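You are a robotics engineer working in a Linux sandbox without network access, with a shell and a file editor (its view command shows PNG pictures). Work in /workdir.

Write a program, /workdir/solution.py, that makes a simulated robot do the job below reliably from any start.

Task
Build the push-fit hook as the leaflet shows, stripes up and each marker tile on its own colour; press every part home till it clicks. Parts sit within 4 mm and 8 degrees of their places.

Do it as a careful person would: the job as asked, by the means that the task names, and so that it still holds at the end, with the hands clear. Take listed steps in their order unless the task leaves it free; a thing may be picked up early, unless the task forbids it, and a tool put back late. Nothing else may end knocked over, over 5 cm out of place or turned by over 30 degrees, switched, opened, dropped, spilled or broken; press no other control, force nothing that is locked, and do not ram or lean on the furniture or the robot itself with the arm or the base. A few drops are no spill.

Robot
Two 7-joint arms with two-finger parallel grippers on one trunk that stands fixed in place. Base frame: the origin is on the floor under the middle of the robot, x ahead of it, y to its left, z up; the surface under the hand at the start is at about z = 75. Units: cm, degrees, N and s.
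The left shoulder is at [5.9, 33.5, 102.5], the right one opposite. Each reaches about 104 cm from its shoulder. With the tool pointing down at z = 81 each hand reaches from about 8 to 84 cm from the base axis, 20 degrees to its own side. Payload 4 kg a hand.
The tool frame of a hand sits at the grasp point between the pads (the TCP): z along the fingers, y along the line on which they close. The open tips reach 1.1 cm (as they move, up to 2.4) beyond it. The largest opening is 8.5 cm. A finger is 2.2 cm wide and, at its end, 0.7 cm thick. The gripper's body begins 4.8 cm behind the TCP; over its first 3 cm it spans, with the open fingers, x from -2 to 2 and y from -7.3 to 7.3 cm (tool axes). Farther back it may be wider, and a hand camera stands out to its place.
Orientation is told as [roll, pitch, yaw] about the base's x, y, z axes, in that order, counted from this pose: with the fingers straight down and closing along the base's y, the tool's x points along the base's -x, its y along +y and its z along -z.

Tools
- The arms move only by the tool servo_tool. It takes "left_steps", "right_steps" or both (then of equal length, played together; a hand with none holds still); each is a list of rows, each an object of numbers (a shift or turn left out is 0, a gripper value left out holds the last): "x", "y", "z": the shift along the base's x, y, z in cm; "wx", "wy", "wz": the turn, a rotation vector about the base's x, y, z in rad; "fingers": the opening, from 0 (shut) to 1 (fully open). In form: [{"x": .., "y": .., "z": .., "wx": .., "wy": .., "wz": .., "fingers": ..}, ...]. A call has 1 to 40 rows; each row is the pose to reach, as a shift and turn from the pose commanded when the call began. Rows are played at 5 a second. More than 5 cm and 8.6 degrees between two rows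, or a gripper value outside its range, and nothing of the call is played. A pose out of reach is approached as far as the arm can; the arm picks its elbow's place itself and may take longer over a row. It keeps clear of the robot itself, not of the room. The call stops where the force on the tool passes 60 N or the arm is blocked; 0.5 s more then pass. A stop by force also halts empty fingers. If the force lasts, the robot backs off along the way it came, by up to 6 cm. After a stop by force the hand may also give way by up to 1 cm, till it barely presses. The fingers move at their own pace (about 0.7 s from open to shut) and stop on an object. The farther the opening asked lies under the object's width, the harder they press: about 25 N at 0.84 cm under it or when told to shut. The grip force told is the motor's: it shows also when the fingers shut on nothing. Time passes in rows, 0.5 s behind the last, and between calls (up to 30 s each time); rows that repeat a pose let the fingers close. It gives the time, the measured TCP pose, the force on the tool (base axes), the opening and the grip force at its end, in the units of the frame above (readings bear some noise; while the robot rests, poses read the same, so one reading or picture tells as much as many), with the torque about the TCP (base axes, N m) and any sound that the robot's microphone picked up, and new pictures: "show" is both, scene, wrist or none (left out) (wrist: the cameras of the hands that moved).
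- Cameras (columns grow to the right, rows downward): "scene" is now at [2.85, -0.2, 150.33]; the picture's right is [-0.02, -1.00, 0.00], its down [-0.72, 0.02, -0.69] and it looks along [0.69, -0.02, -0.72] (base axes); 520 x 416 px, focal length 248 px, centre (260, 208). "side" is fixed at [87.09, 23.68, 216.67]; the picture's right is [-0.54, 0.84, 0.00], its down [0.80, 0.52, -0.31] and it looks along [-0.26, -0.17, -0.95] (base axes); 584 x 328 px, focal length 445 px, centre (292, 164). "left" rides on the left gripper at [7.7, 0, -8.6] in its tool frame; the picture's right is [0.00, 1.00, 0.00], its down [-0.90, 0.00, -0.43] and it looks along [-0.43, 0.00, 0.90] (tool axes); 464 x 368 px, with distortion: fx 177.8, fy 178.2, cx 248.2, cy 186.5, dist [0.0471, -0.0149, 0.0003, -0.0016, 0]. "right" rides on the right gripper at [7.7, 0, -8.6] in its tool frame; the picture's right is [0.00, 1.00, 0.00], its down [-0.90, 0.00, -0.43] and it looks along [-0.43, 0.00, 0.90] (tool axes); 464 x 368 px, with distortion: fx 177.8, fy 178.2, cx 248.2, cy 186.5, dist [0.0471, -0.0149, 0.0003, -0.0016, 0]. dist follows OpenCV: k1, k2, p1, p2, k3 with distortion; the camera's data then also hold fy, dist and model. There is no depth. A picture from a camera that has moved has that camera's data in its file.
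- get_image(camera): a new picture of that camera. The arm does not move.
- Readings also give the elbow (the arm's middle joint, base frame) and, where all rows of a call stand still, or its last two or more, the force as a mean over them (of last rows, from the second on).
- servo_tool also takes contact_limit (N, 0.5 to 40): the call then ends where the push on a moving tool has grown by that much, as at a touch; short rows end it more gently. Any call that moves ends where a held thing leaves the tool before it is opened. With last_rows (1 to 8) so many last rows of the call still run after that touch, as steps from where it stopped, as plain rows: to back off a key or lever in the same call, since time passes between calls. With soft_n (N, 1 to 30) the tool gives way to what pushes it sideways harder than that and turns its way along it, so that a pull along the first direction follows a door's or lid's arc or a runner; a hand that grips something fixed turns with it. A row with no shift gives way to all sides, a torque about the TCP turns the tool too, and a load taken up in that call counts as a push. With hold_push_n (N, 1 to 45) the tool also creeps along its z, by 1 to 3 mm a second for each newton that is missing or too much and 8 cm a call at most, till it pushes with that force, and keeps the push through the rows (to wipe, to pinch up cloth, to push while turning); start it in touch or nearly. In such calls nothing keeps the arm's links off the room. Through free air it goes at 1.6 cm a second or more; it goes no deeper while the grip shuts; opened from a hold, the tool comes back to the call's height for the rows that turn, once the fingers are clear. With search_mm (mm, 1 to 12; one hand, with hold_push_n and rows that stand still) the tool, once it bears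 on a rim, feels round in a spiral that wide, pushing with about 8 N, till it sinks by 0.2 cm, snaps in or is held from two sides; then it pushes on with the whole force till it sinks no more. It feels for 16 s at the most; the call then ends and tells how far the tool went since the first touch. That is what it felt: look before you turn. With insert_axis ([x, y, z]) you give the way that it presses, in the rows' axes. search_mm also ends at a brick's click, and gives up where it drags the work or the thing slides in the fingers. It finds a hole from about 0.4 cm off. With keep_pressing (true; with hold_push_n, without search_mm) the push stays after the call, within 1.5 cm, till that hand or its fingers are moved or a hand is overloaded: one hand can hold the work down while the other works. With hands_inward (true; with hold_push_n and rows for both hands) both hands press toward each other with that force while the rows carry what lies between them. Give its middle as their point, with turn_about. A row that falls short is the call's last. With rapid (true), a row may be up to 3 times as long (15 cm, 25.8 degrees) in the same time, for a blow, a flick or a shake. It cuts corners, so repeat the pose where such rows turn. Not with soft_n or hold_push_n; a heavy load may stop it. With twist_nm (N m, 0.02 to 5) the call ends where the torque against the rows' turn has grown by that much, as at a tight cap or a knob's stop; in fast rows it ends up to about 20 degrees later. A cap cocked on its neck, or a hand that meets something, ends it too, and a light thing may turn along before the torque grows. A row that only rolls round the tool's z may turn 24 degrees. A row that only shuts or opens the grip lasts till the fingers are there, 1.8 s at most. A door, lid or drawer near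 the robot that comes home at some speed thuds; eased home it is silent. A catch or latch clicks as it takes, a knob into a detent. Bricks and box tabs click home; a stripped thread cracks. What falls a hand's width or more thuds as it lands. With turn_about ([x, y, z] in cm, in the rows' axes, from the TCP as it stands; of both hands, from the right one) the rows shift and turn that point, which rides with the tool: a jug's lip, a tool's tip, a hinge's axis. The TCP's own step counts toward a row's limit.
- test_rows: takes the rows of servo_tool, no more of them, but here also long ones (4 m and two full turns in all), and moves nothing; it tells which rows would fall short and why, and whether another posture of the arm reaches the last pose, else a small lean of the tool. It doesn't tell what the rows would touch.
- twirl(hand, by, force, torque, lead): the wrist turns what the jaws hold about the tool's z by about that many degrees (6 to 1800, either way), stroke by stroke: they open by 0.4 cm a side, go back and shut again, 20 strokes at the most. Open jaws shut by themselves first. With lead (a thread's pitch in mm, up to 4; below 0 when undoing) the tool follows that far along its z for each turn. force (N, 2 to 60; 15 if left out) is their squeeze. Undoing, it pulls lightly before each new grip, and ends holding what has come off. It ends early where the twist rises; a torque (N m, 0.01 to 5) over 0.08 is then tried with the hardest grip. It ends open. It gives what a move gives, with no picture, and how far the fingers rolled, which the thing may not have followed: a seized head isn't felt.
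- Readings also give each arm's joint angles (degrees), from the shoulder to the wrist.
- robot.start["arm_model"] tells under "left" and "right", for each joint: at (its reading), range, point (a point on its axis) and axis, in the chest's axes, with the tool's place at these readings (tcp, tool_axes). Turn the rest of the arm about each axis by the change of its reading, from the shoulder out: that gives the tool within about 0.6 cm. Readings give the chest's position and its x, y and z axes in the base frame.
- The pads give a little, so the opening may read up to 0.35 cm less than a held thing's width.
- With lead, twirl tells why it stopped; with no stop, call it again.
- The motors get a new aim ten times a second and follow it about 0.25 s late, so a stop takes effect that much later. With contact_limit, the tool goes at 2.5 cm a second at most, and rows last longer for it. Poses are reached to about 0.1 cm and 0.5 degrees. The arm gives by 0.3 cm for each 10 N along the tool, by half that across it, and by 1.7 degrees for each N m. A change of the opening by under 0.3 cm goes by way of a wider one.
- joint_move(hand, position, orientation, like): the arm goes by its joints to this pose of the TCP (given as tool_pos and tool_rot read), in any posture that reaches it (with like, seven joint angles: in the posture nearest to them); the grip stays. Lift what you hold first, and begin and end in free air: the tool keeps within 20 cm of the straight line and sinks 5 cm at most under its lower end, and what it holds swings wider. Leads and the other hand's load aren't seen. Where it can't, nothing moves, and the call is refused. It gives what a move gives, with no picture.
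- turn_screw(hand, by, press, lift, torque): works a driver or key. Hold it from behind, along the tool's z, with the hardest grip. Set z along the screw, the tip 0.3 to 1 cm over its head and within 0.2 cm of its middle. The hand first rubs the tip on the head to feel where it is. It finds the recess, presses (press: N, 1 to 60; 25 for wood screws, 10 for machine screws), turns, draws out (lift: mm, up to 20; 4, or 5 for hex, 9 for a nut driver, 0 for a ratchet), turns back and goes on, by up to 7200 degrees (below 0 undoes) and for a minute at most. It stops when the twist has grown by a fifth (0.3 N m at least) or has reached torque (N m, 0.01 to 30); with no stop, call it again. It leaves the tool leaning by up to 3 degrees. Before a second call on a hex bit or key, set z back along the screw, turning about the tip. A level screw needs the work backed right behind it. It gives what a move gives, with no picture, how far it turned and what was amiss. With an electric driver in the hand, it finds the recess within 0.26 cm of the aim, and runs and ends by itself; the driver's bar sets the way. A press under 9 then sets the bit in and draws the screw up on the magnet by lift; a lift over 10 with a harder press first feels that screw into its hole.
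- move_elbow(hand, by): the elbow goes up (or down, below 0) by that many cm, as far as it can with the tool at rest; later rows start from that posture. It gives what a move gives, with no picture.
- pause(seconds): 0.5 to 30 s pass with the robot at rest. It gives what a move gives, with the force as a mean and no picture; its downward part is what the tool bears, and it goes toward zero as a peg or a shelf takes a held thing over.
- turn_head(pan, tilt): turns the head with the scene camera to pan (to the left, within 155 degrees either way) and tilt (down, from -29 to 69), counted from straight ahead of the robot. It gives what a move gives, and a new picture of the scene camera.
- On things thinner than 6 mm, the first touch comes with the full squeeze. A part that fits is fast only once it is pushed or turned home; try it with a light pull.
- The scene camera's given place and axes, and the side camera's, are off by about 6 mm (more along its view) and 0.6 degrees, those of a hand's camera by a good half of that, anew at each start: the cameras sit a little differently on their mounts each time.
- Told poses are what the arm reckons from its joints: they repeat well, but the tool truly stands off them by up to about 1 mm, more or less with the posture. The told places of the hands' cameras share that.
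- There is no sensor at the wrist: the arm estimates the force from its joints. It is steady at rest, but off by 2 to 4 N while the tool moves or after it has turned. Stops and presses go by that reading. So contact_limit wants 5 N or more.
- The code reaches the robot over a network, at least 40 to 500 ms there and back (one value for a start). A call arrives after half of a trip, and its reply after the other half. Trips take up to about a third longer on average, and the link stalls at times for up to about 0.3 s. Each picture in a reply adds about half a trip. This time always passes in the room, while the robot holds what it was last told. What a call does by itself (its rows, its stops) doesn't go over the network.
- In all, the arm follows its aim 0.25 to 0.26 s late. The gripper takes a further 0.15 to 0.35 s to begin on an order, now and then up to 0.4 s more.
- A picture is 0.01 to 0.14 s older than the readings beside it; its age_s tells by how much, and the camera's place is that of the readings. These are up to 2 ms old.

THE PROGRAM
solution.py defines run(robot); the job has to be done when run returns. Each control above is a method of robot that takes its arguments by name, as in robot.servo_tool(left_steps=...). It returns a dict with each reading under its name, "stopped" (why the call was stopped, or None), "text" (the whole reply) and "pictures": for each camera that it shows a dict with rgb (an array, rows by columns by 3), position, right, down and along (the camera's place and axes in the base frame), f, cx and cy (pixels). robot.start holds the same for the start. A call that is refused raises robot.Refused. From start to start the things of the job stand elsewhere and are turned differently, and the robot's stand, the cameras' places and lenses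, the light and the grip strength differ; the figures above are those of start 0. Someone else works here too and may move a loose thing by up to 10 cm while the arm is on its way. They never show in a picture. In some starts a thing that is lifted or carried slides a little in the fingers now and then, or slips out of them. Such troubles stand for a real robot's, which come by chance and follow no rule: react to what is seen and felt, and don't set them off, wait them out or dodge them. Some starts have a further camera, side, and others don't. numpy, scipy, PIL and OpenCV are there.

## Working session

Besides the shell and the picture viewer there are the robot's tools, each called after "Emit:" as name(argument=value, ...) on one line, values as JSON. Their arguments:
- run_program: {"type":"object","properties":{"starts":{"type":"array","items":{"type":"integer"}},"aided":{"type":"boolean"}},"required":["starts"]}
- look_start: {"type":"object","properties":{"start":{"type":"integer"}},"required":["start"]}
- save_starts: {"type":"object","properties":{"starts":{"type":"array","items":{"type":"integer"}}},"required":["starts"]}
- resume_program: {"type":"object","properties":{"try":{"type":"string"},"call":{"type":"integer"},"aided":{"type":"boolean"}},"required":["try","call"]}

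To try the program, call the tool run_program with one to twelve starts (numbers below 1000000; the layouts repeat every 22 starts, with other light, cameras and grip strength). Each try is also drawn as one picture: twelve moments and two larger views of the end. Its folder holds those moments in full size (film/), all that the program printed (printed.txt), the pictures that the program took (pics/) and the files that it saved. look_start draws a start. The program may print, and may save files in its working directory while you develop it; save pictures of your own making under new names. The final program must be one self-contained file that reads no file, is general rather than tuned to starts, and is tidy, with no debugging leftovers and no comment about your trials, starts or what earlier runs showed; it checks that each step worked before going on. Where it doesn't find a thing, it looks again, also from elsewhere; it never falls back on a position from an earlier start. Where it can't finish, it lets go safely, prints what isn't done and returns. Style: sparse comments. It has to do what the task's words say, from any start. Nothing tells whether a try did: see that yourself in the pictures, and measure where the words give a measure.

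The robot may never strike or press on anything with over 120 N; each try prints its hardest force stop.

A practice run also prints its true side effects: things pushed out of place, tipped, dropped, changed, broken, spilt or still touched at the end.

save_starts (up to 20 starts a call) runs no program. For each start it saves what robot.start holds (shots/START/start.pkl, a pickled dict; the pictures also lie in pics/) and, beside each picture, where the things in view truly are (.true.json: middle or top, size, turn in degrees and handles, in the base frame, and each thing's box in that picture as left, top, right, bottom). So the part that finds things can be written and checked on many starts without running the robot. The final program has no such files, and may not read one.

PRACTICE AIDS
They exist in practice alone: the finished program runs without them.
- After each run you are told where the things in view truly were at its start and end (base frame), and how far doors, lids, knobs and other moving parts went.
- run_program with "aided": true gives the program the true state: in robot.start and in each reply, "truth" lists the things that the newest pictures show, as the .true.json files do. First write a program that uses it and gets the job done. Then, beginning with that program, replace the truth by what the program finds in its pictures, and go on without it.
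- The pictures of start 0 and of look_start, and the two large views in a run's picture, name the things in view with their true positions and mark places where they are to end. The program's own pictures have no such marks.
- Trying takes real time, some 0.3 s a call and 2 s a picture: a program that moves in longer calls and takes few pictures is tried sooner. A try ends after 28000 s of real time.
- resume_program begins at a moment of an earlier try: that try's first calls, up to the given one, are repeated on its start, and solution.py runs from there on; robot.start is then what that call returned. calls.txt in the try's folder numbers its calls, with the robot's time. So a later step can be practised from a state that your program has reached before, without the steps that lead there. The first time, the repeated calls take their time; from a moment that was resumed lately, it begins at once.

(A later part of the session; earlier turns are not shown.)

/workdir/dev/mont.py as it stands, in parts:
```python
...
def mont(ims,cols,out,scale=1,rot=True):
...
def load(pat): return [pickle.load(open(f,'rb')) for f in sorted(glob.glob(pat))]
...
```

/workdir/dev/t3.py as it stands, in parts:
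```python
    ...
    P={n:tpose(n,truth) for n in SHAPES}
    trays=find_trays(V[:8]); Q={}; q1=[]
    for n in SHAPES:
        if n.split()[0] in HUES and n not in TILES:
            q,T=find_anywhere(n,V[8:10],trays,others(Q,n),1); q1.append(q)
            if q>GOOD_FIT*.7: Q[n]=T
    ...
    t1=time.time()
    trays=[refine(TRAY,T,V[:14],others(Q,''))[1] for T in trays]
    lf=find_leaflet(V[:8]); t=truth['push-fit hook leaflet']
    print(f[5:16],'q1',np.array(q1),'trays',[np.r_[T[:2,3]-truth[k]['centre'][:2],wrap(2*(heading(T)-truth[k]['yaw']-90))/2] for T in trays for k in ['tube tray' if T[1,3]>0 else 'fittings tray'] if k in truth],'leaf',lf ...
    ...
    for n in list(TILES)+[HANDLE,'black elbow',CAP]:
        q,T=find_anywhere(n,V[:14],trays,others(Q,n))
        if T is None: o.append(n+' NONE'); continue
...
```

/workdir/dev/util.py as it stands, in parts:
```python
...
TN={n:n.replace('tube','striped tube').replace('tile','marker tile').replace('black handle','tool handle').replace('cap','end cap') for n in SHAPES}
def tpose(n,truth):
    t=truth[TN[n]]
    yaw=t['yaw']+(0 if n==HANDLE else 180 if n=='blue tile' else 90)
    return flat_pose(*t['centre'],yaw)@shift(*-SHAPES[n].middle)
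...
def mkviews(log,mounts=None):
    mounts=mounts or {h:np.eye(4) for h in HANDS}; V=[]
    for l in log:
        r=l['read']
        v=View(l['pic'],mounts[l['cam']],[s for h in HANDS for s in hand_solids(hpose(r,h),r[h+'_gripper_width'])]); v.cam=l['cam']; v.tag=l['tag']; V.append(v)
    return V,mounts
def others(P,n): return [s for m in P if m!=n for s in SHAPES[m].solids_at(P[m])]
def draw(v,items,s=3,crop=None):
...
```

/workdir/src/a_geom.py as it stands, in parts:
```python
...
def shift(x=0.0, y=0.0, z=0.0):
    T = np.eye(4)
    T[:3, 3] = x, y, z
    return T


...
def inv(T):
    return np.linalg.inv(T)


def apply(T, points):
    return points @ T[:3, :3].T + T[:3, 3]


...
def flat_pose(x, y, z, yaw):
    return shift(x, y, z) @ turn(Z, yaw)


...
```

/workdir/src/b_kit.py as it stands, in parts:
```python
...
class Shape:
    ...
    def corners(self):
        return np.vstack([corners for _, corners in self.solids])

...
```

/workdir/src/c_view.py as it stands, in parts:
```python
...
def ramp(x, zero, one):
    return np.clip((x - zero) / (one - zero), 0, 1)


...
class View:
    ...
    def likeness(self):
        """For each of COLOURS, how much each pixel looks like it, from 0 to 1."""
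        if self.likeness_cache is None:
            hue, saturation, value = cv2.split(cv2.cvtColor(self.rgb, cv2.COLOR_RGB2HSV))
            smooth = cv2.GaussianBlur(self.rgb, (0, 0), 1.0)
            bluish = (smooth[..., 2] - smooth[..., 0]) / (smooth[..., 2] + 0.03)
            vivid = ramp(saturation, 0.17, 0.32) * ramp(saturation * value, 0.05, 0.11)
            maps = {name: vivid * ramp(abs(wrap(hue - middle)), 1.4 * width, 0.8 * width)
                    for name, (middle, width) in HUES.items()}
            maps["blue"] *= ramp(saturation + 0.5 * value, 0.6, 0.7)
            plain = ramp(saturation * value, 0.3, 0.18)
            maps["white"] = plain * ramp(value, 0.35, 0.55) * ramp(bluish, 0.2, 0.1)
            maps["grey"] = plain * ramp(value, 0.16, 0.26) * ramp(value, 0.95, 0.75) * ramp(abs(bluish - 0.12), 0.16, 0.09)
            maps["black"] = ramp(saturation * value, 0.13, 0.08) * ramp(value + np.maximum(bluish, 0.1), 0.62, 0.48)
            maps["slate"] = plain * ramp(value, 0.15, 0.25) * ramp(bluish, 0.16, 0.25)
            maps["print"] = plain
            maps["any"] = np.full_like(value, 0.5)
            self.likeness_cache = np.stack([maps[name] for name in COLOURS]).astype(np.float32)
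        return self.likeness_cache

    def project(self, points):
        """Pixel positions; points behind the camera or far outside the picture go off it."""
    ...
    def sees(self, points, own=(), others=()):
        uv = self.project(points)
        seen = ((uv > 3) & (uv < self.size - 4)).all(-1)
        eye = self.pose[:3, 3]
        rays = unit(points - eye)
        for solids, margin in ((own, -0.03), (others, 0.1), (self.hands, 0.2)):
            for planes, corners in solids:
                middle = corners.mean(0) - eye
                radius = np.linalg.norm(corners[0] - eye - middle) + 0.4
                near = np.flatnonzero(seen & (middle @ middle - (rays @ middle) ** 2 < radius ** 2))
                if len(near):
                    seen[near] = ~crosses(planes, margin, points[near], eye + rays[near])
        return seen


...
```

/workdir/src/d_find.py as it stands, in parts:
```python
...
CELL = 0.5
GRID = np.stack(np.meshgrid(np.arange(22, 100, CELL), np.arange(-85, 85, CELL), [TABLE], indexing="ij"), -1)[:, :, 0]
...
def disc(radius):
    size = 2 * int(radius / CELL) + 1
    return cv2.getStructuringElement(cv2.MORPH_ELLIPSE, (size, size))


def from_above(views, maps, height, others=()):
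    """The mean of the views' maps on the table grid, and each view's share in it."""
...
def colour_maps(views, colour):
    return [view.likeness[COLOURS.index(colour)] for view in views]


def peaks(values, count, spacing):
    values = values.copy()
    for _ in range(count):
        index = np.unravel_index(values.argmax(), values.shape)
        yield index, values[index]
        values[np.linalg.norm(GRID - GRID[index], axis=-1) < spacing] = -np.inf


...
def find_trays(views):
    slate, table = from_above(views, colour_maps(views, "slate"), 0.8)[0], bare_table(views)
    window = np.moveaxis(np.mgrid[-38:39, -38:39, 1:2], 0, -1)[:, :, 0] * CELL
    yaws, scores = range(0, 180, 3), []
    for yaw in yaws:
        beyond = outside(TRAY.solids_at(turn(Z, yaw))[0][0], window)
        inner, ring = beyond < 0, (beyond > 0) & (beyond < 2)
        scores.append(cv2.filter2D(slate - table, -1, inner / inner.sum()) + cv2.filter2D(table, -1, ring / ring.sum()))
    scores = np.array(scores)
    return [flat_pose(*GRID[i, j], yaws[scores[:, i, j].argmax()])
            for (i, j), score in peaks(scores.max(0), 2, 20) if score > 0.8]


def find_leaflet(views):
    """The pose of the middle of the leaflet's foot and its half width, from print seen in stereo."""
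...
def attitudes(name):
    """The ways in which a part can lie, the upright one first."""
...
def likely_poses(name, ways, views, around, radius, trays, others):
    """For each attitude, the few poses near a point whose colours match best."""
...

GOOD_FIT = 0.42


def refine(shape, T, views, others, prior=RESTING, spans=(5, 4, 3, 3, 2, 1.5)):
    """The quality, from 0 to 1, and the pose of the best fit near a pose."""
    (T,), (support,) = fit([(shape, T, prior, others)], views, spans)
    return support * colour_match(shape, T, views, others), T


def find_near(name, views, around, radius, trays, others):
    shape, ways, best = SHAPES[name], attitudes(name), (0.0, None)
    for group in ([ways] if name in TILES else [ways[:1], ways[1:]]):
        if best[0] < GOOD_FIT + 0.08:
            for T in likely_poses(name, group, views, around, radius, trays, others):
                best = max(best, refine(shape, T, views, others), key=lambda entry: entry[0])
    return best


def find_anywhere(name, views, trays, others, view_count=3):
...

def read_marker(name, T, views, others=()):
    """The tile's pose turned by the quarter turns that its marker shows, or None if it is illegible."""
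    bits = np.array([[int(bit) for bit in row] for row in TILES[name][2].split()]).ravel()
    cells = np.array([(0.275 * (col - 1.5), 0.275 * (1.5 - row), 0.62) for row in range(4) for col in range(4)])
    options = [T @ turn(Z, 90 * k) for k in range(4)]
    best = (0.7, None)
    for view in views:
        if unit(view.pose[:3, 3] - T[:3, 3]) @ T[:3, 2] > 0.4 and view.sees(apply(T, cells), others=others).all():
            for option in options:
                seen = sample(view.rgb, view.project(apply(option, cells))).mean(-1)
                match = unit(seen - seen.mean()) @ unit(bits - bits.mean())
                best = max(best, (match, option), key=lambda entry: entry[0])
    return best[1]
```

```bash
cd /workdir && cat dev/arm0.py dev/mont.py dev/t4.py; cat solution.py | tail -60
```

```text
UPPER_ARM, FOREARM, HAND_LENGTH = 42.1, 31.4, 31.0


def arm_points(hand, T, swivel=25.0):
    shoulder = np.array([6.0, 33.2 * SIDE[hand], 102.5])
    wrist = T[:3, 3] - HAND_LENGTH * T[:3, 2]
    span = np.linalg.norm(wrist - shoulder)
    along = (wrist - shoulder) / span
    out = unit(np.array([-along[1], along[0], 0.0]))
    up = np.cross(along, out)
    a = min((span ** 2 + UPPER_ARM ** 2 - FOREARM ** 2) / (2 * span), UPPER_ARM - 0.01)
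    s = np.radians(swivel) * SIDE[hand]
    elbow = shoulder + a * along + np.sqrt(UPPER_ARM ** 2 - a * a) * (np.cos(s) * up + np.sin(s) * out)
    return shoulder, elbow, wrist


def posture(hand, T, swivel=25.0):
    shoulder, elbow, wrist = arm_points(hand, T, swivel)
    links = [Z, unit(elbow - shoulder), unit(wrist - elbow), T[:3, 2]]
    hinges = [unit(np.cross(a, b)) for a, b in zip(links, links[1:])]
    bends = [np.arccos(np.clip(a @ b, -1, 1)) for a, b in zip(links, links[1:])]
    rolls = [np.arctan2(np.cross(a, b) @ axis, a @ b) * SIDE[hand]
             for a, b, axis in zip([Y] + hinges, hinges + [-T[:3, 1]], [-Z] + links[1:])]
    return np.degrees([rolls[0], bends[0], rolls[1], bends[1], rolls[2], bends[2], rolls[3]])

import pickle
class Arms:
    def __init__(s,robot):
        s.robot=robot; s.last=dict(robot.start); s.aim={h:s.pose(h) for h in HANDS}; s.n=0; s.truth={}; s.note(robot.start); s.log=[]
    def pose(s,h):
        T=shift(*s.last[h+'_tool_pos']); T[:3,:3]=Rotation.from_euler('xyz',s.last[h+'_tool_rot'],degrees=True).as_matrix(); return T@TOOL_DOWN
    def note(s,r):
        s.last.update(r)
        for t in r.get('truth') or []: s.truth[t['name']]=t
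        return r
    def move(s,goals,**kw):
        n=1
        for h,T in goals.items():
            d,a=apart(s.aim[h],T); n=max(n,int(np.ceil(max(d/4,a/8))))
        steps={}
        for h,T in goals.items():
            v=np.r_[T[:3,3]-s.aim[h][:3,3],rotvec_between(s.aim[h],T)]
            steps[h+'_steps']=[dict(zip(('x','y','z','wx','wy','wz'),map(float,v*min(1,i/n)))) for i in range(1,n+2)]
        r=s.note(s.robot.servo_tool(**steps,**kw))
        for h,T in goals.items():
            s.aim[h]=T
            if r['stopped'] or apart(T,s.pose(h))[0]>.5: print('!!',h,apart(T,s.pose(h)),r['stopped']); s.aim[h]=s.pose(h)
        return r
    def swing(s,h,T):
        q=posture(h,T); t=s.last['clock']; q0=s.last[h+'_joint angles']
        try:
            r=s.note(s.robot.joint_move(hand=h,position=T[:3,3].tolist(),orientation=Rotation.from_matrix((T@inv(TOOL_DOWN))[:3,:3]).as_euler('xyz',degrees=True).tolist(),like=q.tolist()))
        except s.robot.Refused as e:
            print('refused',h,T[:3,3],q.round(),e); return
        s.aim[h]=T
        print('jm',h,'%.1fs'%(r['clock']-t),'dq',abs(q-q0).max().round(),q.round(),(r[h+'_joint angles']-q).round(),np.round(apart(T,s.pose(h)),2),r['stopped'])
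    def pic(s,h,tag):
        r=s.note(s.robot.get_image(camera=h)); s.n+=1
        p=dict(r['pictures'][h]); 
        s.log.append(dict(tag=tag,cam=h,pic=p,truth=dict(s.truth),read={k:v for k,v in s.last.items() if k not in('pictures','truth','text','arm_model')}))
        return r
import sys,pickle,glob,numpy as np,cv2
def mont(ims,cols,out,scale=1,rot=True):
    ims=[np.ascontiguousarray(i[::-1,::-1]) if rot else i for i in ims]
    ims=[cv2.resize(i,None,fx=scale,fy=scale,interpolation=cv2.INTER_CUBIC) for i in ims]
    h=max(i.shape[0] for i in ims); w=max(i.shape[1] for i in ims)
    rows=-(-len(ims)//cols)
    W=np.zeros((rows*h,cols*w,3),np.uint8)
    for k,i in enumerate(ims):
        W[k//cols*h:k//cols*h+i.shape[0],k%cols*w:k%cols*w+i.shape[1]]=i
    cv2.imwrite(out,W[...,::-1])
def load(pat): return [pickle.load(open(f,'rb')) for f in sorted(glob.glob(pat))]
def Kof(p): return np.array([[p['f'],0,p['cx']],[0,p.get('fy',p['f']),p['cy']],[0,0,1]])
def proj(p,P):
    P=np.array(P,float)
    Q=(P.reshape(-1,3)-p['position'])@np.c_[p['right'],p['down'],p['along']]
    return cv2.projectPoints(Q,np.zeros(3),np.zeros(3),Kof(p),p.get('dist',np.zeros(5)))[0].reshape(P.shape[:-1]+(2,)).astype(np.float32)
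def rect(p,c,a,b,w,h,s,grid=1):
    u,v=np.meshgrid(np.arange(-w,w,1/s),np.arange(-h,h,1/s))
    P=np.array(c)+u[...,None]*np.array(a)+v[...,None]*np.array(b)
    m=proj(p,P); I=cv2.remap(p['rgb'],m[...,0],m[...,1],cv2.INTER_CUBIC)
    if grid:
        g=(abs(u/grid-np.round(u/grid))*grid<0.5/s)|(abs(v/grid-np.round(v/grid))*grid<0.5/s)
        I[g]=I[g]*0.6+np.array([0,255,255])*0.4
    return I
from util import *
I=[]
for s in sys.argv[1:]:
    f=glob.glob('runs/00[67]_start%s/log.pkl'%s)[0]
    mounts,Q,trays,lf,bt=pickle.load(open('tmp/world_%s.pkl'%s,'rb'))
    log=pickle.load(open(f,'rb')); V,_=mkviews(log,mounts); V=V[:14]
    Q={n:Q[n] for n in Q if n.split()[0] in HUES and n not in TILES}; o=others(Q,'')
    A=lambda maps,h=2,o=o:from_above(V,maps,h,o)[0]
    I+=[np.dstack([A([v.rgb[...,k]*.8 for v in V],.5,()) for k in range(3)]),np.dstack([A(colour_maps(V,c)) for c in('red','green','blue')]),np.dstack([A(colour_maps(V,c)) for c in('black','grey','slate')]),np.dstack([bt]*3)]
mont([np.clip(i*255,0,255).astype(np.uint8) for i in I],4,'tmp/a.png',1.25)

import pickle
class Arms:
    def __init__(s,robot):
        s.robot=robot; s.last=dict(robot.start); s.aim={h:s.pose(h) for h in HANDS}; s.n=0; s.truth={}; s.note(robot.start); s.log=[]
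    def pose(s,h):
        T=shift(*s.last[h+'_tool_pos']); T[:3,:3]=Rotation.from_euler('xyz',s.last[h+'_tool_rot'],degrees=True).as_matrix(); return T@TOOL_DOWN
    def note(s,r):
        s.last.update(r)
        for t in r.get('truth') or []: s.truth[t['name']]=t
        return r
    def move(s,goals,**kw):
        n=1
        for h,T in goals.items():
            d,a=apart(s.aim[h],T); n=max(n,int(np.ceil(max(d/4,a/8))))
        steps={}
        for h,T in goals.items():
            v=np.r_[T[:3,3]-s.aim[h][:3,3],rotvec_between(s.aim[h],T)]
            steps[h+'_steps']=[dict(zip(('x','y','z','wx','wy','wz'),map(float,v*min(1,i/n)))) for i in range(1,n+2)]
        r=s.note(s.robot.servo_tool(**steps,**kw))
        for h,T in goals.items():
            s.aim[h]=T
            if r['stopped'] or apart(T,s.pose(h))[0]>.5: print('!!',h,apart(T,s.pose(h)),r['stopped']); s.aim[h]=s.pose(h)
        return r
    def swing(s,h,T):
        q=posture(h,T); t=s.last['clock']; q0=s.last[h+'_joint angles']
        try:
            r=s.note(s.robot.joint_move(hand=h,position=T[:3,3].tolist(),orientation=Rotation.from_matrix((T@inv(TOOL_DOWN))[:3,:3]).as_euler('xyz',degrees=True).tolist(),like=q.tolist()))
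        except s.robot.Refused as e:
            print('refused',h,T[:3,3],q.round(),e); return
        s.aim[h]=T
        print('jm',h,'%.1fs'%(r['clock']-t),'dq',abs(q-q0).max().round(),q.round(),(r[h+'_joint angles']-q).round(),np.round(apart(T,s.pose(h)),2),r['stopped'])
    def pic(s,h,tag):
        r=s.note(s.robot.get_image(camera=h)); s.n+=1
        p=dict(r['pictures'][h]); 
        s.log.append(dict(tag=tag,cam=h,pic=p,truth=dict(s.truth),read={k:v for k,v in s.last.items() if k not in('pictures','truth','text','arm_model')}))
        return r
def run(robot):
    import sys; sys.stdout=open('out.txt','w',buffering=1)
    a=Arms(robot)
    for h in HANDS: print(posture(h,a.pose(h)).round(),a.last[h+'_joint angles'])
    for x,y,yaw,pitch in((48,12,0,-12),(48,24,0,-12),(52,14,90,0),(52,42,90,0)):
        a.move({h:hand_pose([x,y*SIDE[h],102],yaw*SIDE[h],pitch) for h in HANDS})
        for h in HANDS: r=a.pic(h,'survey')
    print(list(r))
    C=lambda n:np.array(a.truth[n]['centre'])
    c={'left':C('orange tip')*.5+C('purple striped tube')*.5,'right':C('red tee')*.5+C('black elbow')*.5}
    for yaw,z,pitch in((90,92,0),(180,88,15),(35,87,-10)):
        a.move({h:shift(c[h][0],c[h][1],z)@turn(Y,-8)@hand_pose([0,0,0],yaw*SIDE[h],pitch) for h in HANDS})
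        for h in HANDS: a.pic(h,'calib')
    a.swing('left',hand_pose([45,35,95],120))
    for n in('tool handle','red marker tile','green marker tile','blue marker tile'):
        p=C(n); h='left' if p[1]>3 else 'right'
        a.swing(h,hand_pose([p[0],p[1],85],np.random.uniform(40,200)*SIDE[h])); a.pic(h,n)
        if h=='left': a.swing('left',hand_pose([45,35,95],120))
        elif n=='tool handle' : a.swing('right',hand_pose([45,-35,95],-120))
    f=c['right']
    a.swing('right',hand_pose([f[0]+10,f[1]+32,103],0,-50)); a.pic('right','leaf')
    print([(n,t['centre'],t['yaw'],t['size']) for n,t in a.truth.items() if 'leaf' in n or 'tray' in n])
    pickle.dump(a.log,open('log.pkl','wb'))
```

View /workdir/start0/pics/000_scene.png

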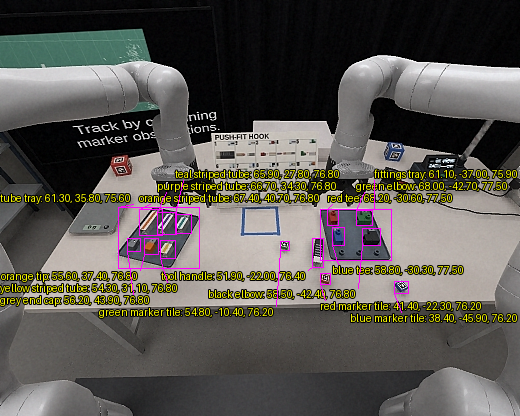

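```bash
cd /workdir && python - <<'E'
import re
s=open('src/c_view.py').read()
a=s.index('            maps["blue"] *=');b=s.index('            maps["print"]')
s=s[:a]+'''            maps["blue"] *= ramp(saturation, 0.28, 0.4)
            plain = ramp(saturation * value, 0.3, 0.18)
            neutral = ramp(bluish * np.minimum(value / 0.3, 1), 0.19, 0.15)
            maps["white"] = plain * ramp(value, 0.35, 0.55) * ramp(bluish, 0.14, 0.08)
            grey = plain * neutral * ramp(value, 0.15, 0.35) * ramp(value, 1.0, 0.85) * ramp(bluish, 0.03, 0.08)
            black = ramp(saturation * value, 0.13, 0.08) * neutral * ramp(value, 0.52, 0.36)
            maps["grey"], maps["black"] = np.maximum(grey, 0.7 * black), np.maximum(black, 0.6 * grey)
            maps["slate"] = plain * ramp(value, 0.15, 0.25) * ramp(bluish, 0.14, 0.18)
'''+s[b:]
open('src/c_view.py','w').write(s)
E
export OMP_NUM_THREADS=1; (python dev/t3.py 0 > tmp/o0.txt &  python dev/t3.py 1 > tmp/o1.txt; wait); cat tmp/o0.txt tmp/o1.txt; python dev/t4.py 12 14 9 5
```

```text
006_start15 q1 [0.7  0.57 0.62 0.75 0.7  0.67 0.76 0.55] trays [array([ 0.11, -0.55, -0.01]), array([0.03, 0.05, 0.58])] leaf (array([10.01, -1.94]), 0, 24)
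    blue ti q0.18 d30.92 y152? t90 | green t q0.57 d0.08 y91? t90 | red til q0.68 d0.11 y1 t0 | black h q0.67 d0.10 y0 t0 | black e q0.69 d0.06 y0 t0 | grey ca q0.53 d0.06 y1 t0 4s 9s
007_start1/ q1 [0.66 0.37 0.65 0.64 0.72 0.56 0.75 0.65] trays [array([-0.08,  0.02,  0.09]), array([-0.12,  0.04, -0.48])] leaf (array([10.43, -2.91]), -1, 24)
    blue ti q0.27 d0.88 y86? t48 | green t q0.23 d23.35 y-139? t48 | red til q0.57 d0.04 y91? t0 | black h q0.73 d0.03 y-0 t0 | black e q0.79 d0.02 y-1 t0 | grey ca q0.59 d0.08 y-1 t0 6s 9s
007_start12 q1 [0.72 0.7  0.72 0.73 0.75 0.65 0.74 0.62] trays [array([-0.  ,  0.03,  0.03]), array([ -2.21,   0.76, -88.5 ])] leaf (array([ 9.87, -4.82]), 0, 22)
    blue ti q0.54 d0.08 y1 t0 | green t q0.31 d24.23 y70? t24 | red til q0.61 d0.13 y0 t0 | black h q0.71 d0.14 y-0 t0 | black e q0.77 d0.03 y-0 t0 | grey ca q0.54 d0.12 y0 t0 5s 9s
007_start17 q1 [0.73 0.78 0.7  0.77 0.77 0.74 0.73 0.58] trays [array([-0.06,  0.11,  0.17]), array([-0.02, -0.06,  0.12])] leaf (array([10.32, -0.51]), 0, 22)
    blue ti q0.67 d0.12 y1 t0 | green t q0.20 d33.03 y53? t24 | red til q0.57 d77.04 y95? t24 | black h q0.86 d0.09 y0 t0 | black e q0.74 d0.13 y0 t0 | grey ca q0.58 d0.04 y1 t0 5s 9s
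007_start4/ q1 [0.68 0.61 0.71 0.67 0.7  0.51 0.68 0.56] trays [array([-0.11, -0.1 ,  0.09]), array([-0.05, -0.06,  0.05])] leaf (array([10.27, -2.36]), 0, 24)
    blue ti q0.55 d0.15 y1 t0 | green t q0.30 d36.66 y-64? t24 | red til q0.64 d0.08 y0 t0 | black h q0.81 d0.13 y-0 t0 | black e q0.68 d0.10 y-0 t0 | grey ca q0.56 d0.05 y1 t0 3s 11s
007_start9/ q1 [0.73 0.46 0.69 0.71 0.72 0.6  0.72 0.56] trays [array([-0.06,  0.18,  0.08]), array([-0.02,  0.07,  0.14])] leaf (array([10.16, -0.12]), 0, 22)
    blue ti q0.23 d34.17 y-152? t90 | green t q0.30 d29.69 y60? t0 | red til q0.57 d0.20 y-3 t24 | black h q0.72 d0.07 y0 t0 | black e q0.73 d0.08 y-0 t0 | grey ca q0.53 d0.05 y0 t0 6s 11s
006_start3/ q1 [0.62 0.68 0.62 0.72 0.75 0.67 0.68 0.58] trays [array([-0.09,  0.  , -0.  ]), array([-0.15, -0.13,  0.55])] leaf (array([10.32, -0.97]), 1, 24)
    blue ti q0.48 d0.23 y-178? t48 | green t q0.37 d37.82 y56? t90 | red til q0.48 d57.91 y-95? t24 | black h q0.70 d0.12 y-0 t0 | black e q0.71 d0.11 y0 t0 | grey ca q0.60 d0.12 y0 t0 3s 13s
007_start11 q1 [0.75 0.76 0.69 0.77 0.73 0.75 0.77 0.71] trays [array([ 0.05, -0.31,  0.18]), array([ 0.13, -0.27, -2.31])] leaf (array([9.89, 0.24]), 0, 22)
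    blue ti q0.67 d0.17 y-1 t48 | green t q0.59 d0.07 y0 t0 | red til q0.86 d0.08 y1 t0 | black h q0.78 d0.11 y0 t0 | black e q0.76 d0.12 y-1 t0 | grey ca q0.47 d0.22 y1 t0 4s 11s
007_start14 q1 [0.68 0.47 0.64 0.77 0.7  0.62 0.75 0.66] trays [array([-0.01, -0.25, -1.1 ]), array([ 0.7 , -0.26,  0.28])] leaf (array([10.23, -1.52]), 0, 23)
    blue ti q0.26 d32.82 y10? t90 | green t q0.50 d0.16 y0? t48 | red til q0.74 d0.06 y1 t0 | black h q0.73 d0.10 y0 t0 | black e q0.72 d0.08 y-1 t0 | grey ca q0.58 d0.06 y0 t0 7s 9s
007_start21 q1 [0.52 0.77 0.68 0.69 0.77 0.72 0.73 0.63] trays [array([-0.09,  0.06, -0.2 ]), array([ 0.4 , -0.49, -0.01])] leaf (array([10.25, -0.7 ]), 0, 22)
    blue ti q0.20 d41.34 y-118? t90 | green t q0.15 d21.60 y102? t90 | red til q0.80 d0.05 y1 t0 | black h q0.50 d0.50 y0 t0 | black e q0.66 d0.07 y-1 t0 | grey ca q0.55 d0.10 y-0 t0 4s 13s
007_start5/ q1 [0.66 0.55 0.68 0.79 0.77 0.75 0.78 0.68] trays [array([ 0.08, -0.16,  0.12]), array([0.4 , 0.02, 2.43])] leaf (array([10.  ,  0.42]), 0, 22)
    blue ti q0.65 d0.12 y-0 t0 | green t q0.60 d0.12 y-0 t0 | red til q0.74 d0.14 y-0 t48 | black h q0.53 d2.22 y180 t0 | black e q0.76 d0.11 y-0 t0 | grey ca q0.55 d0.09 y0 t0 4s 9s
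```

View /workdir/tmp/a.png

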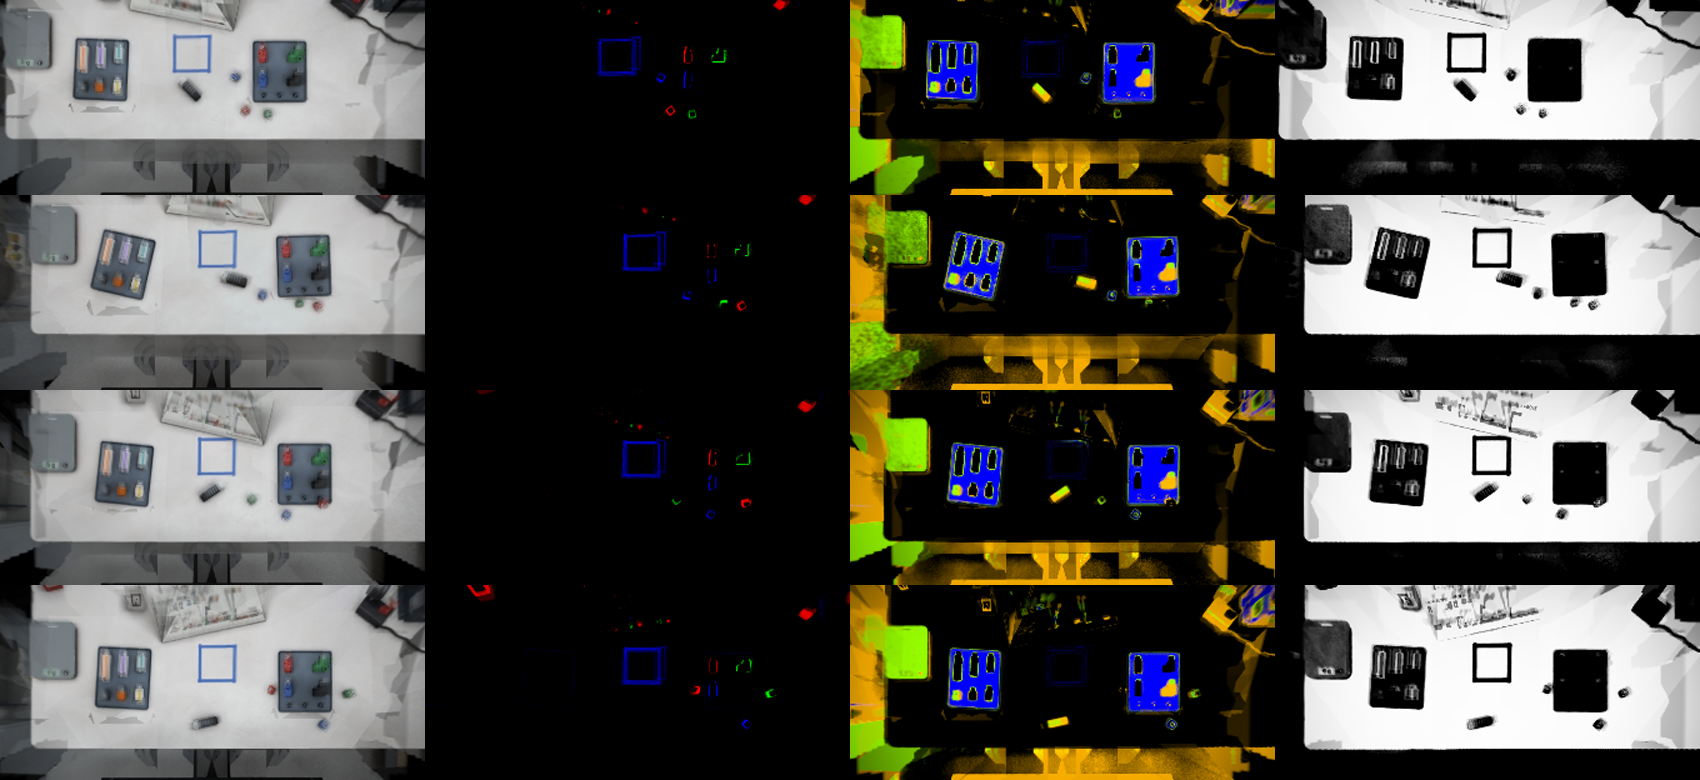

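```bash
cd /workdir && cat > dev/t6.py <<'E'
from util import *
I=[]
for s in ('11','5','14'):
    f=glob.glob('runs/00[67]_start%s/log.pkl'%s)[0]
    mounts,Q,trays,lf,bt=pickle.load(open('tmp/world_%s.pkl'%s,'rb'))
    log=pickle.load(open(f,'rb')); V,_=mkviews(log,mounts); t=log[-1]['truth']['fittings tray']
    T=flat_pose(*t['centre'][:2],75,t['yaw']+90); print(t)
    for k in (9,11): I.append(draw(V[k],[(TRAY,T,others(Q,''))],2)[:560,150:800])
mont(I[::2]+I[1::2],3,'tmp/a.png',1,False)
E
python dev/t6.py
```

```text
{'name': 'fittings tray', 'centre': [66.0, -37.0, 75.9], 'size': [21.0, 24.0, 1.8], 'yaw': -90.0, 'tilt': 0, 'foot_top_z': [75.0, 76.8]}
{'name': 'fittings tray', 'centre': [61.0, -37.0, 75.9], 'size': [21.0, 24.0, 1.8], 'yaw': -90.0, 'tilt': 0, 'foot_top_z': [75.0, 76.8]}
{'name': 'fittings tray', 'centre': [71.3, -36.5, 75.9], 'size': [21.0, 24.0, 1.8], 'yaw': -88.0, 'tilt': 0, 'foot_top_z': [75.0, 76.8]}
```

View /workdir/tmp/a.png

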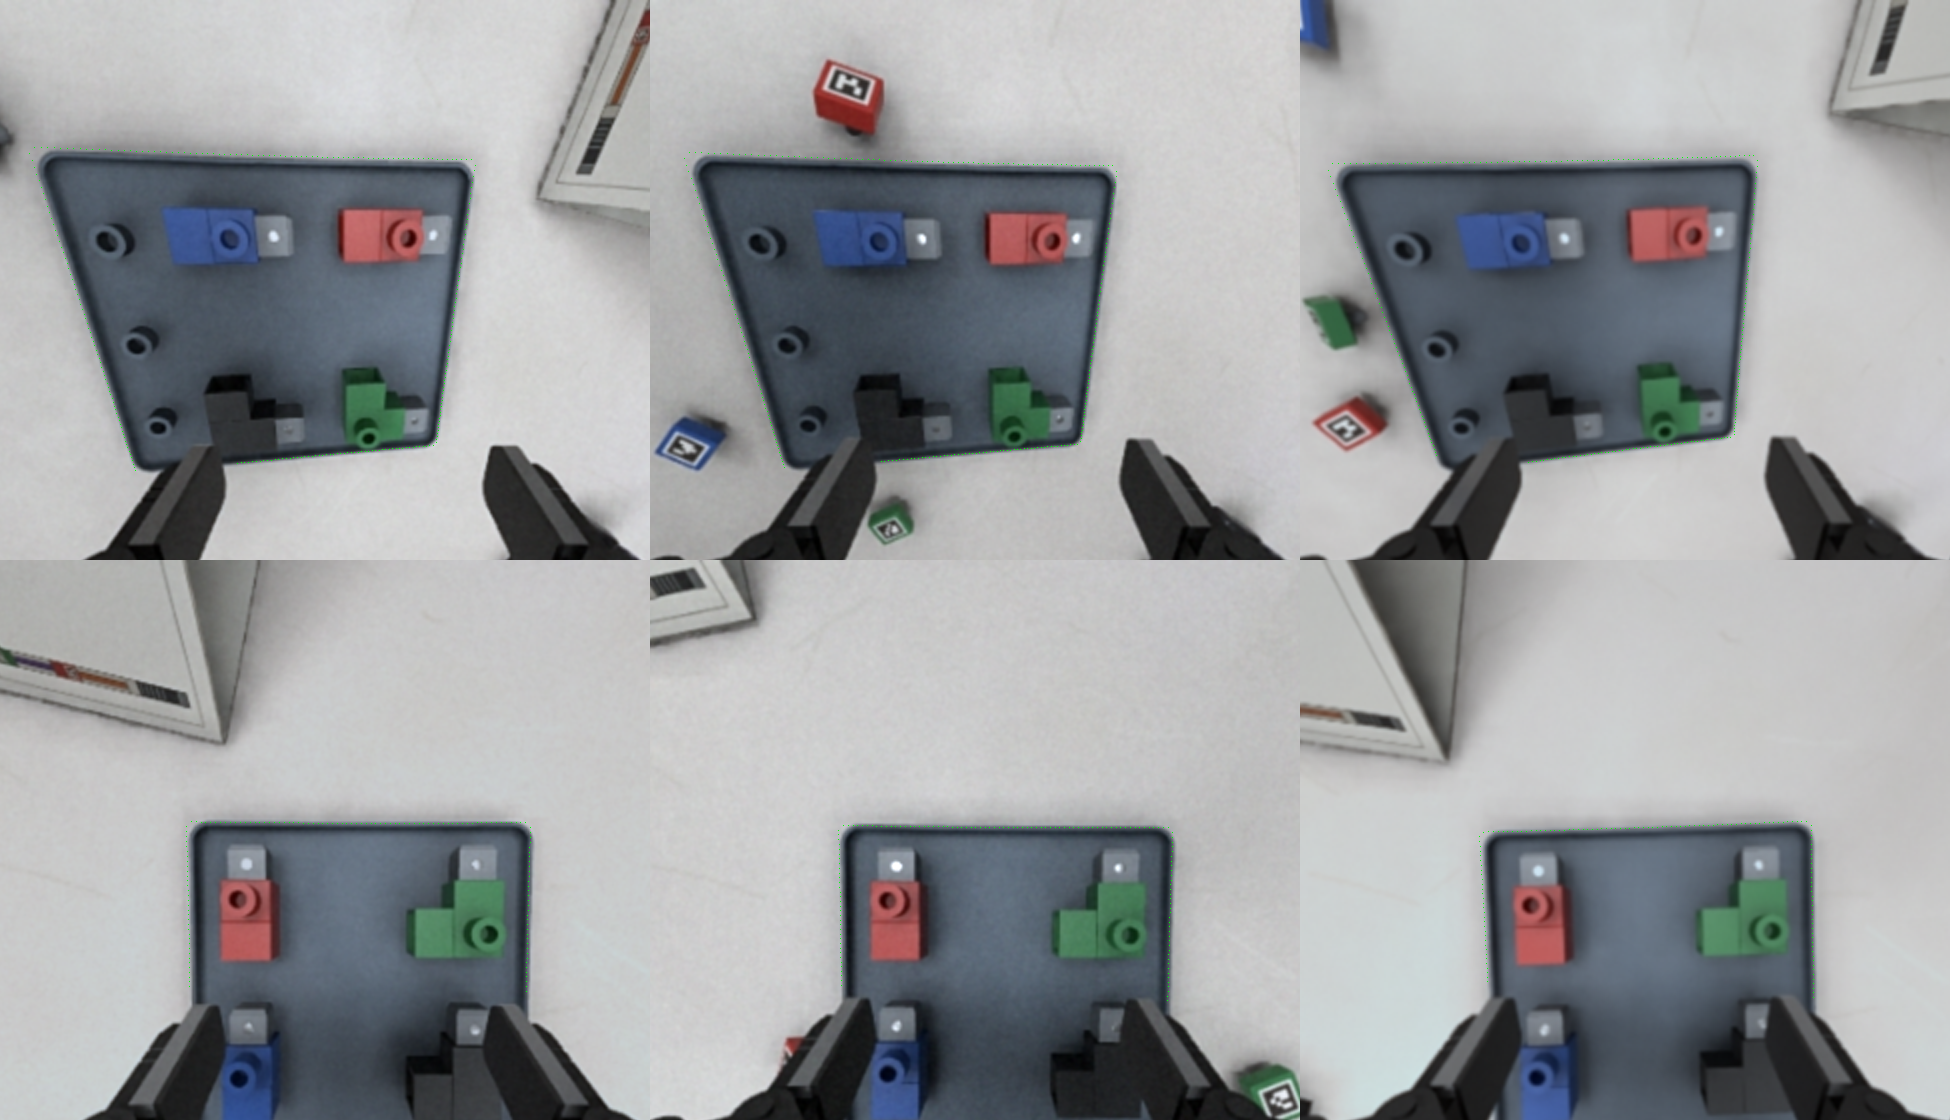

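```bash
cd /workdir && python - <<'E'
s=open('src/d_find.py').read()
a=s.index('def find_near(');b=s.index('def read_marker')
s=s[:a]+'''def best_of(entries):
    return max(entries, key=lambda entry: entry[0], default=(0.0, None))


def find_near(name, views, around, radius, trays, others):
    shape, ways, fits = SHAPES[name], attitudes(name), []
    for group in ([ways] if name in TILES else [ways[:1], ways[1:]]):
        if best_of(fits)[0] < SURE_FIT:
            fits += [refine(shape, T, views, others) for T in likely_poses(name, group, views, around, radius, trays, others)]
    # Ribs and inner edges can catch a fit one step along the part.
    for _, T in sorted(fits, key=lambda entry: -entry[0])[:2]:
        fits += [refine(shape, T @ shift(step), views, others) for step in (-1, 1) if abs(T[2, 0]) < 0.01]
    return best_of(fits)


def blobs_of(values, size):
    """The map without its lines and areas that are longer than the size."""
    n, lines = int(size / CELL) | 1, []
    for angle in np.radians(range(0, 180, 15)):
        tip = np.rint((n // 2) * np.array([np.cos(angle), np.sin(angle)])).astype(int)
        line = cv2.line(np.zeros((n, n), np.uint8), (n // 2 - tip).tolist(), (n // 2 + tip).tolist(), 1)
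        lines.append(cv2.morphologyEx(cv2.dilate(values, disc(0.5)), cv2.MORPH_OPEN, line))
    return ndimage.gaussian_filter(np.maximum(values - np.max(lines, axis=0), 0), 1.0 / CELL)


def sightings(name, views, area, trays, others, view_count=3):
    """Fits of a part to the blobs of its colour within an area of the table grid, the best first."""
    halos = [(planes - [0, 0, 0, 0.5], corners) for planes, corners in others]
    values, shares = from_above(views, colour_maps(views, name.split()[0]), 2.0 if name in TILES else 2.9, halos)
    blobs, fits = blobs_of(values, np.ptp(SHAPES[name].corners, axis=0).max() + 4) * area, []
    for (i, j), strength in peaks(blobs, 5, 3.5):
        if strength > max(0.01, 0.15 * blobs.max()) and best_of(fits)[0] < SURE_FIT:
            nearest = [views[k] for k in np.argsort(-shares[:, i, j])[:view_count] if shares[k, i, j] > 0]
            if nearest:
                fits.append(find_near(name, nearest, GRID[i, j], 3.0, trays, others))
    return sorted((entry for entry in fits if entry[0] > 0.1), key=lambda entry: -entry[0])


'''+s[b:]
s=s.replace("GOOD_FIT = 0.42\n","GOOD_FIT, SURE_FIT = 0.4, 0.5\n")
s=s.replace("range(0, 180, 3), []","range(0, 180, 2), []")
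open('src/d_find.py','w').write(s)
s=open('src/c_view.py').read()
s=s.replace("radius = np.linalg.norm(corners[0] - eye - middle) + 0.4","radius = np.linalg.norm(corners[0] - eye - middle) + 1.0")
open('src/c_view.py','w').write(s)
s=open('dev/t3.py').read()
s=s.replace("q,T=find_anywhere(n,V[8:10],trays,others(Q,n),1)","q,T=best_of(sightings(n,V[8:10],area,trays,others(Q,n),1))")
s=s.replace("q,T=find_anywhere(n,V[:14],trays,others(Q,n))","q,T=best_of(sightings(n,V[:14],area,trays,others(Q,n)))")
s=s.replace("    trays=find_trays(V[:8]);","""    lf=find_leaflet(V[:8]); L=apply(inv(lf[0]),GRID); area=(np.hypot(GRID[...,0]-6,abs(GRID[...,1])-33.5)<82)&~((L[...,0]>-1)&(abs(L[...,1])<lf[1]+np.maximum(L[...,0],0)))
    trays=find_trays(V[:8]);""")
s=s.replace("for T in trays]\n    lf","for T in find_trays(V[:14])]\n    lf")
open('dev/t3.py','w').write(s)
E
export OMP_NUM_THREADS=1; (python dev/t3.py 0 > tmp/o0.txt &  python dev/t3.py 1 > tmp/o1.txt; wait); cat tmp/o0.txt tmp/o1.txt | sed 's/array//g; s/leaf.*//; s/q1 .*trays//'
```

```text
006_start15  [([0.07, 0.02, 0.02]), ([0.02, 0.05, 0.48])] 
    blue ti q0.18 d30.01 y150? t90 | green t q0.57 d0.08 y91? t90 | red til q0.67 d0.11 y1 t0 | black h q0.66 d0.08 y1 t0 | black e q0.69 d0.06 y0 t0 | grey ca q0.53 d0.06 y1 t0 5s 9s
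007_start1/  [([-0.08,  0.02,  0.  ]), ([-0.12,  0.04, -0.48])] 
    blue ti q0.27 d0.89 y86? t48 | green tile NONE | red til q0.57 d0.04 y91? t0 | black h q0.73 d0.03 y-0 t0 | black e q0.78 d0.03 y-1 t0 | grey ca q0.59 d0.08 y-1 t0 7s 7s
007_start12  [([0.  , 0.03, 0.  ]), ([0.05, 0.29, 0.72])] 
    blue ti q0.53 d0.08 y1 t0 | green t q0.59 d0.04 y-0 t0 | red til q0.78 d0.13 y0 t0 | black h q0.71 d0.14 y-0 t0 | black e q0.74 d0.03 y-1 t0 | grey ca q0.55 d0.12 y0 t0 7s 9s
007_start17  [([-0.07,  0.11,  0.17]), ([-0.02, -0.06,  0.17])] 
    blue ti q0.68 d0.13 y1 t0 | green t q0.49 d0.17 y-3? t24 | red til q0.83 d0.18 y1 t0 | black h q0.86 d0.09 y0 t0 | black e q0.74 d0.13 y0 t0 | grey ca q0.58 d0.04 y1 t0 6s 8s
007_start4/  [([-0.11, -0.03,  0.05]), ([ 0.01, -0.11,  0.14])] 
    blue ti q0.55 d0.15 y1 t0 | green tile NONE | red til q0.64 d0.08 y0 t0 | black h q0.81 d0.13 y-0 t0 | black e q0.68 d0.10 y-0 t0 | grey ca q0.56 d0.05 y1 t0 5s 7s
007_start9/  [([-0.08,  0.09, -0.  ]), ([-0.02,  0.06,  0.21])] 
    blue ti q0.63 d0.10 y-0 t0 | green tile NONE | red til q0.58 d0.19 y-3 t24 | black h q0.72 d0.07 y0 t0 | black e q0.54 d0.01 y-2 t0 | grey ca q0.53 d0.05 y0 t0 6s 8s
006_start3/  [([-0.09,  0.  , -0.  ]), ([-0.16, -0.05,  0.69])] 
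    blue ti q0.48 d0.23 y-178? t48 | green tile NONE | red til q0.68 d0.09 y0 t0 | black h q0.70 d0.12 y-0 t0 | black e q0.71 d0.11 y0 t0 | grey ca q0.60 d0.12 y0 t0 5s 8s
007_start11  [([ 0.04, -0.32,  0.07]), ([ 0.07,  0.1 , -1.59])] 
    blue ti q0.67 d0.17 y-1 t48 | green t q0.58 d0.07 y0 t0 | red til q0.86 d0.08 y1 t0 | black h q0.78 d0.11 y0 t0 | black e q0.77 d0.12 y-0 t0 | grey ca q0.47 d0.22 y1 t0 5s 12s
007_start14  [([-0.02, -0.23, -0.99]), ([-0.01, -0.06,  0.36])] 
    blue ti q0.55 d0.09 y0 t0 | green t q0.52 d0.14 y1? t48 | red til q0.74 d0.06 y1 t0 | black h q0.73 d0.10 y0 t0 | black e q0.72 d0.08 y-1 t0 | grey ca q0.58 d0.06 y0 t0 6s 7s
007_start21  [([-0.05, -0.49,  0.08]), ([-0.09,  0.07, -0.21])] 
    blue ti q0.64 d0.04 y-1 t0 | green tile NONE | red til q0.80 d0.05 y1 t0 | black h q0.50 d0.50 y0 t0 | black e q0.66 d0.07 y-1 t0 | grey ca q0.56 d0.10 y0 t0 5s 7s
007_start5/  [([ 0.09, -0.24,  0.04]), ([-0.01, -0.07,  0.88])] 
    blue ti q0.65 d0.12 y-0 t0 | green t q0.60 d0.12 y-0 t0 | red til q0.74 d0.14 y-0 t48 | black h q0.84 d0.12 y0 t0 | black e q0.76 d0.11 y-0 t0 | grey ca q0.55 d0.09 y0 t0 5s 8s
```

```bash
cd /workdir && cat > dev/t6.py <<'E'
from util import *
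I=[]
for s,n in (('15','blue tile'),('1','blue tile'),('1','green tile'),('4','green tile'),('9','green tile'),('3','green tile'),('21','green tile'),('21',HANDLE)):
    f=glob.glob('runs/00[67]_start%s/log.pkl'%s)[0]
    mounts,Q,trays,lf,bt=pickle.load(open('tmp/world_%s.pkl'%s,'rb'))
    log=pickle.load(open(f,'rb')); V,_=mkviews(log,mounts); T=tpose(n,log[-1]['truth']); V=V[:14]
    val,sh=from_above(V,colour_maps(V,n.split()[0]),2.0); i,j=np.unravel_index(np.linalg.norm(GRID-T[:3,3],axis=-1).argmin(),val.shape)
    ks=np.argsort(-sh[:,i,j])[:4]; print(s,n,T[:3,3],log[7]['truth'][TN[n]]['centre'],ks,sh[ks,i,j],blobs_of(val,7)[i,j])
    for k in ks:
        c=V[k].project(apply(T,SHAPES[n].middle)); c=(float(c[0]),float(c[1]))
        I.append(cv2.getRectSubPix(np.clip(V[k].rgb*200,0,255).astype(np.uint8),(50,50),c))
        if k in ks[:2]: I.append(np.dstack([cv2.getRectSubPix((colour_maps([V[k]],n.split()[0])[0]*255).astype(np.uint8),(50,50),c)]*3))
mont(I,12,'tmp/a.png',2.5,False)
E
python dev/t6.py
```

```text
15 blue tile [ 52.4 -23.8  76.8] [52.4, -23.8, 76.2] [7 3 1 5] [0.75 0.7  0.55 0.54] 0.12004949694172906
1 blue tile [ 50.7 -53.6  76.8] [50.7, -53.6, 76.2] [7 5 0 1] [0.48 0.1  0.   0.  ] 0.17205734624081015
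1 green tile [ 60.2 -23.7  76.8] [60.2, -23.7, 76.2] [5 3 1 0] [0.49 0.45 0.38 0.14] 0.175298311303399
4 green tile [49.9 -5.1 76.8] [49.9, -5.1, 76.2] [5 4 1 0] [0.85 0.71 0.68 0.51] 0.12663220090633026
9 green tile [ 55.7 -16.   76.8] [55.7, -16.0, 76.2] [5 1 3 0] [0.73 0.58 0.55 0.23] 0.1120439319525633
3 green tile [ 41.  -15.4  76.8] [41.0, -15.4, 76.2] [1 3 5 0] [0.96 0.86 0.64 0.32] 0.05974239184739655
21 green tile [ 46.9 -60.5  76.8] [46.9, -60.5, 76.2] [7 3 5 0] [0.34 0.17 0.07 0.  ] 0.13894556454877754
21 black handle [ 53.9 -33.1  76.4] [58.9, -33.1, 76.4] [9 7 3 1] [1.34 0.93 0.59 0.35] 0.09080874827114503
```

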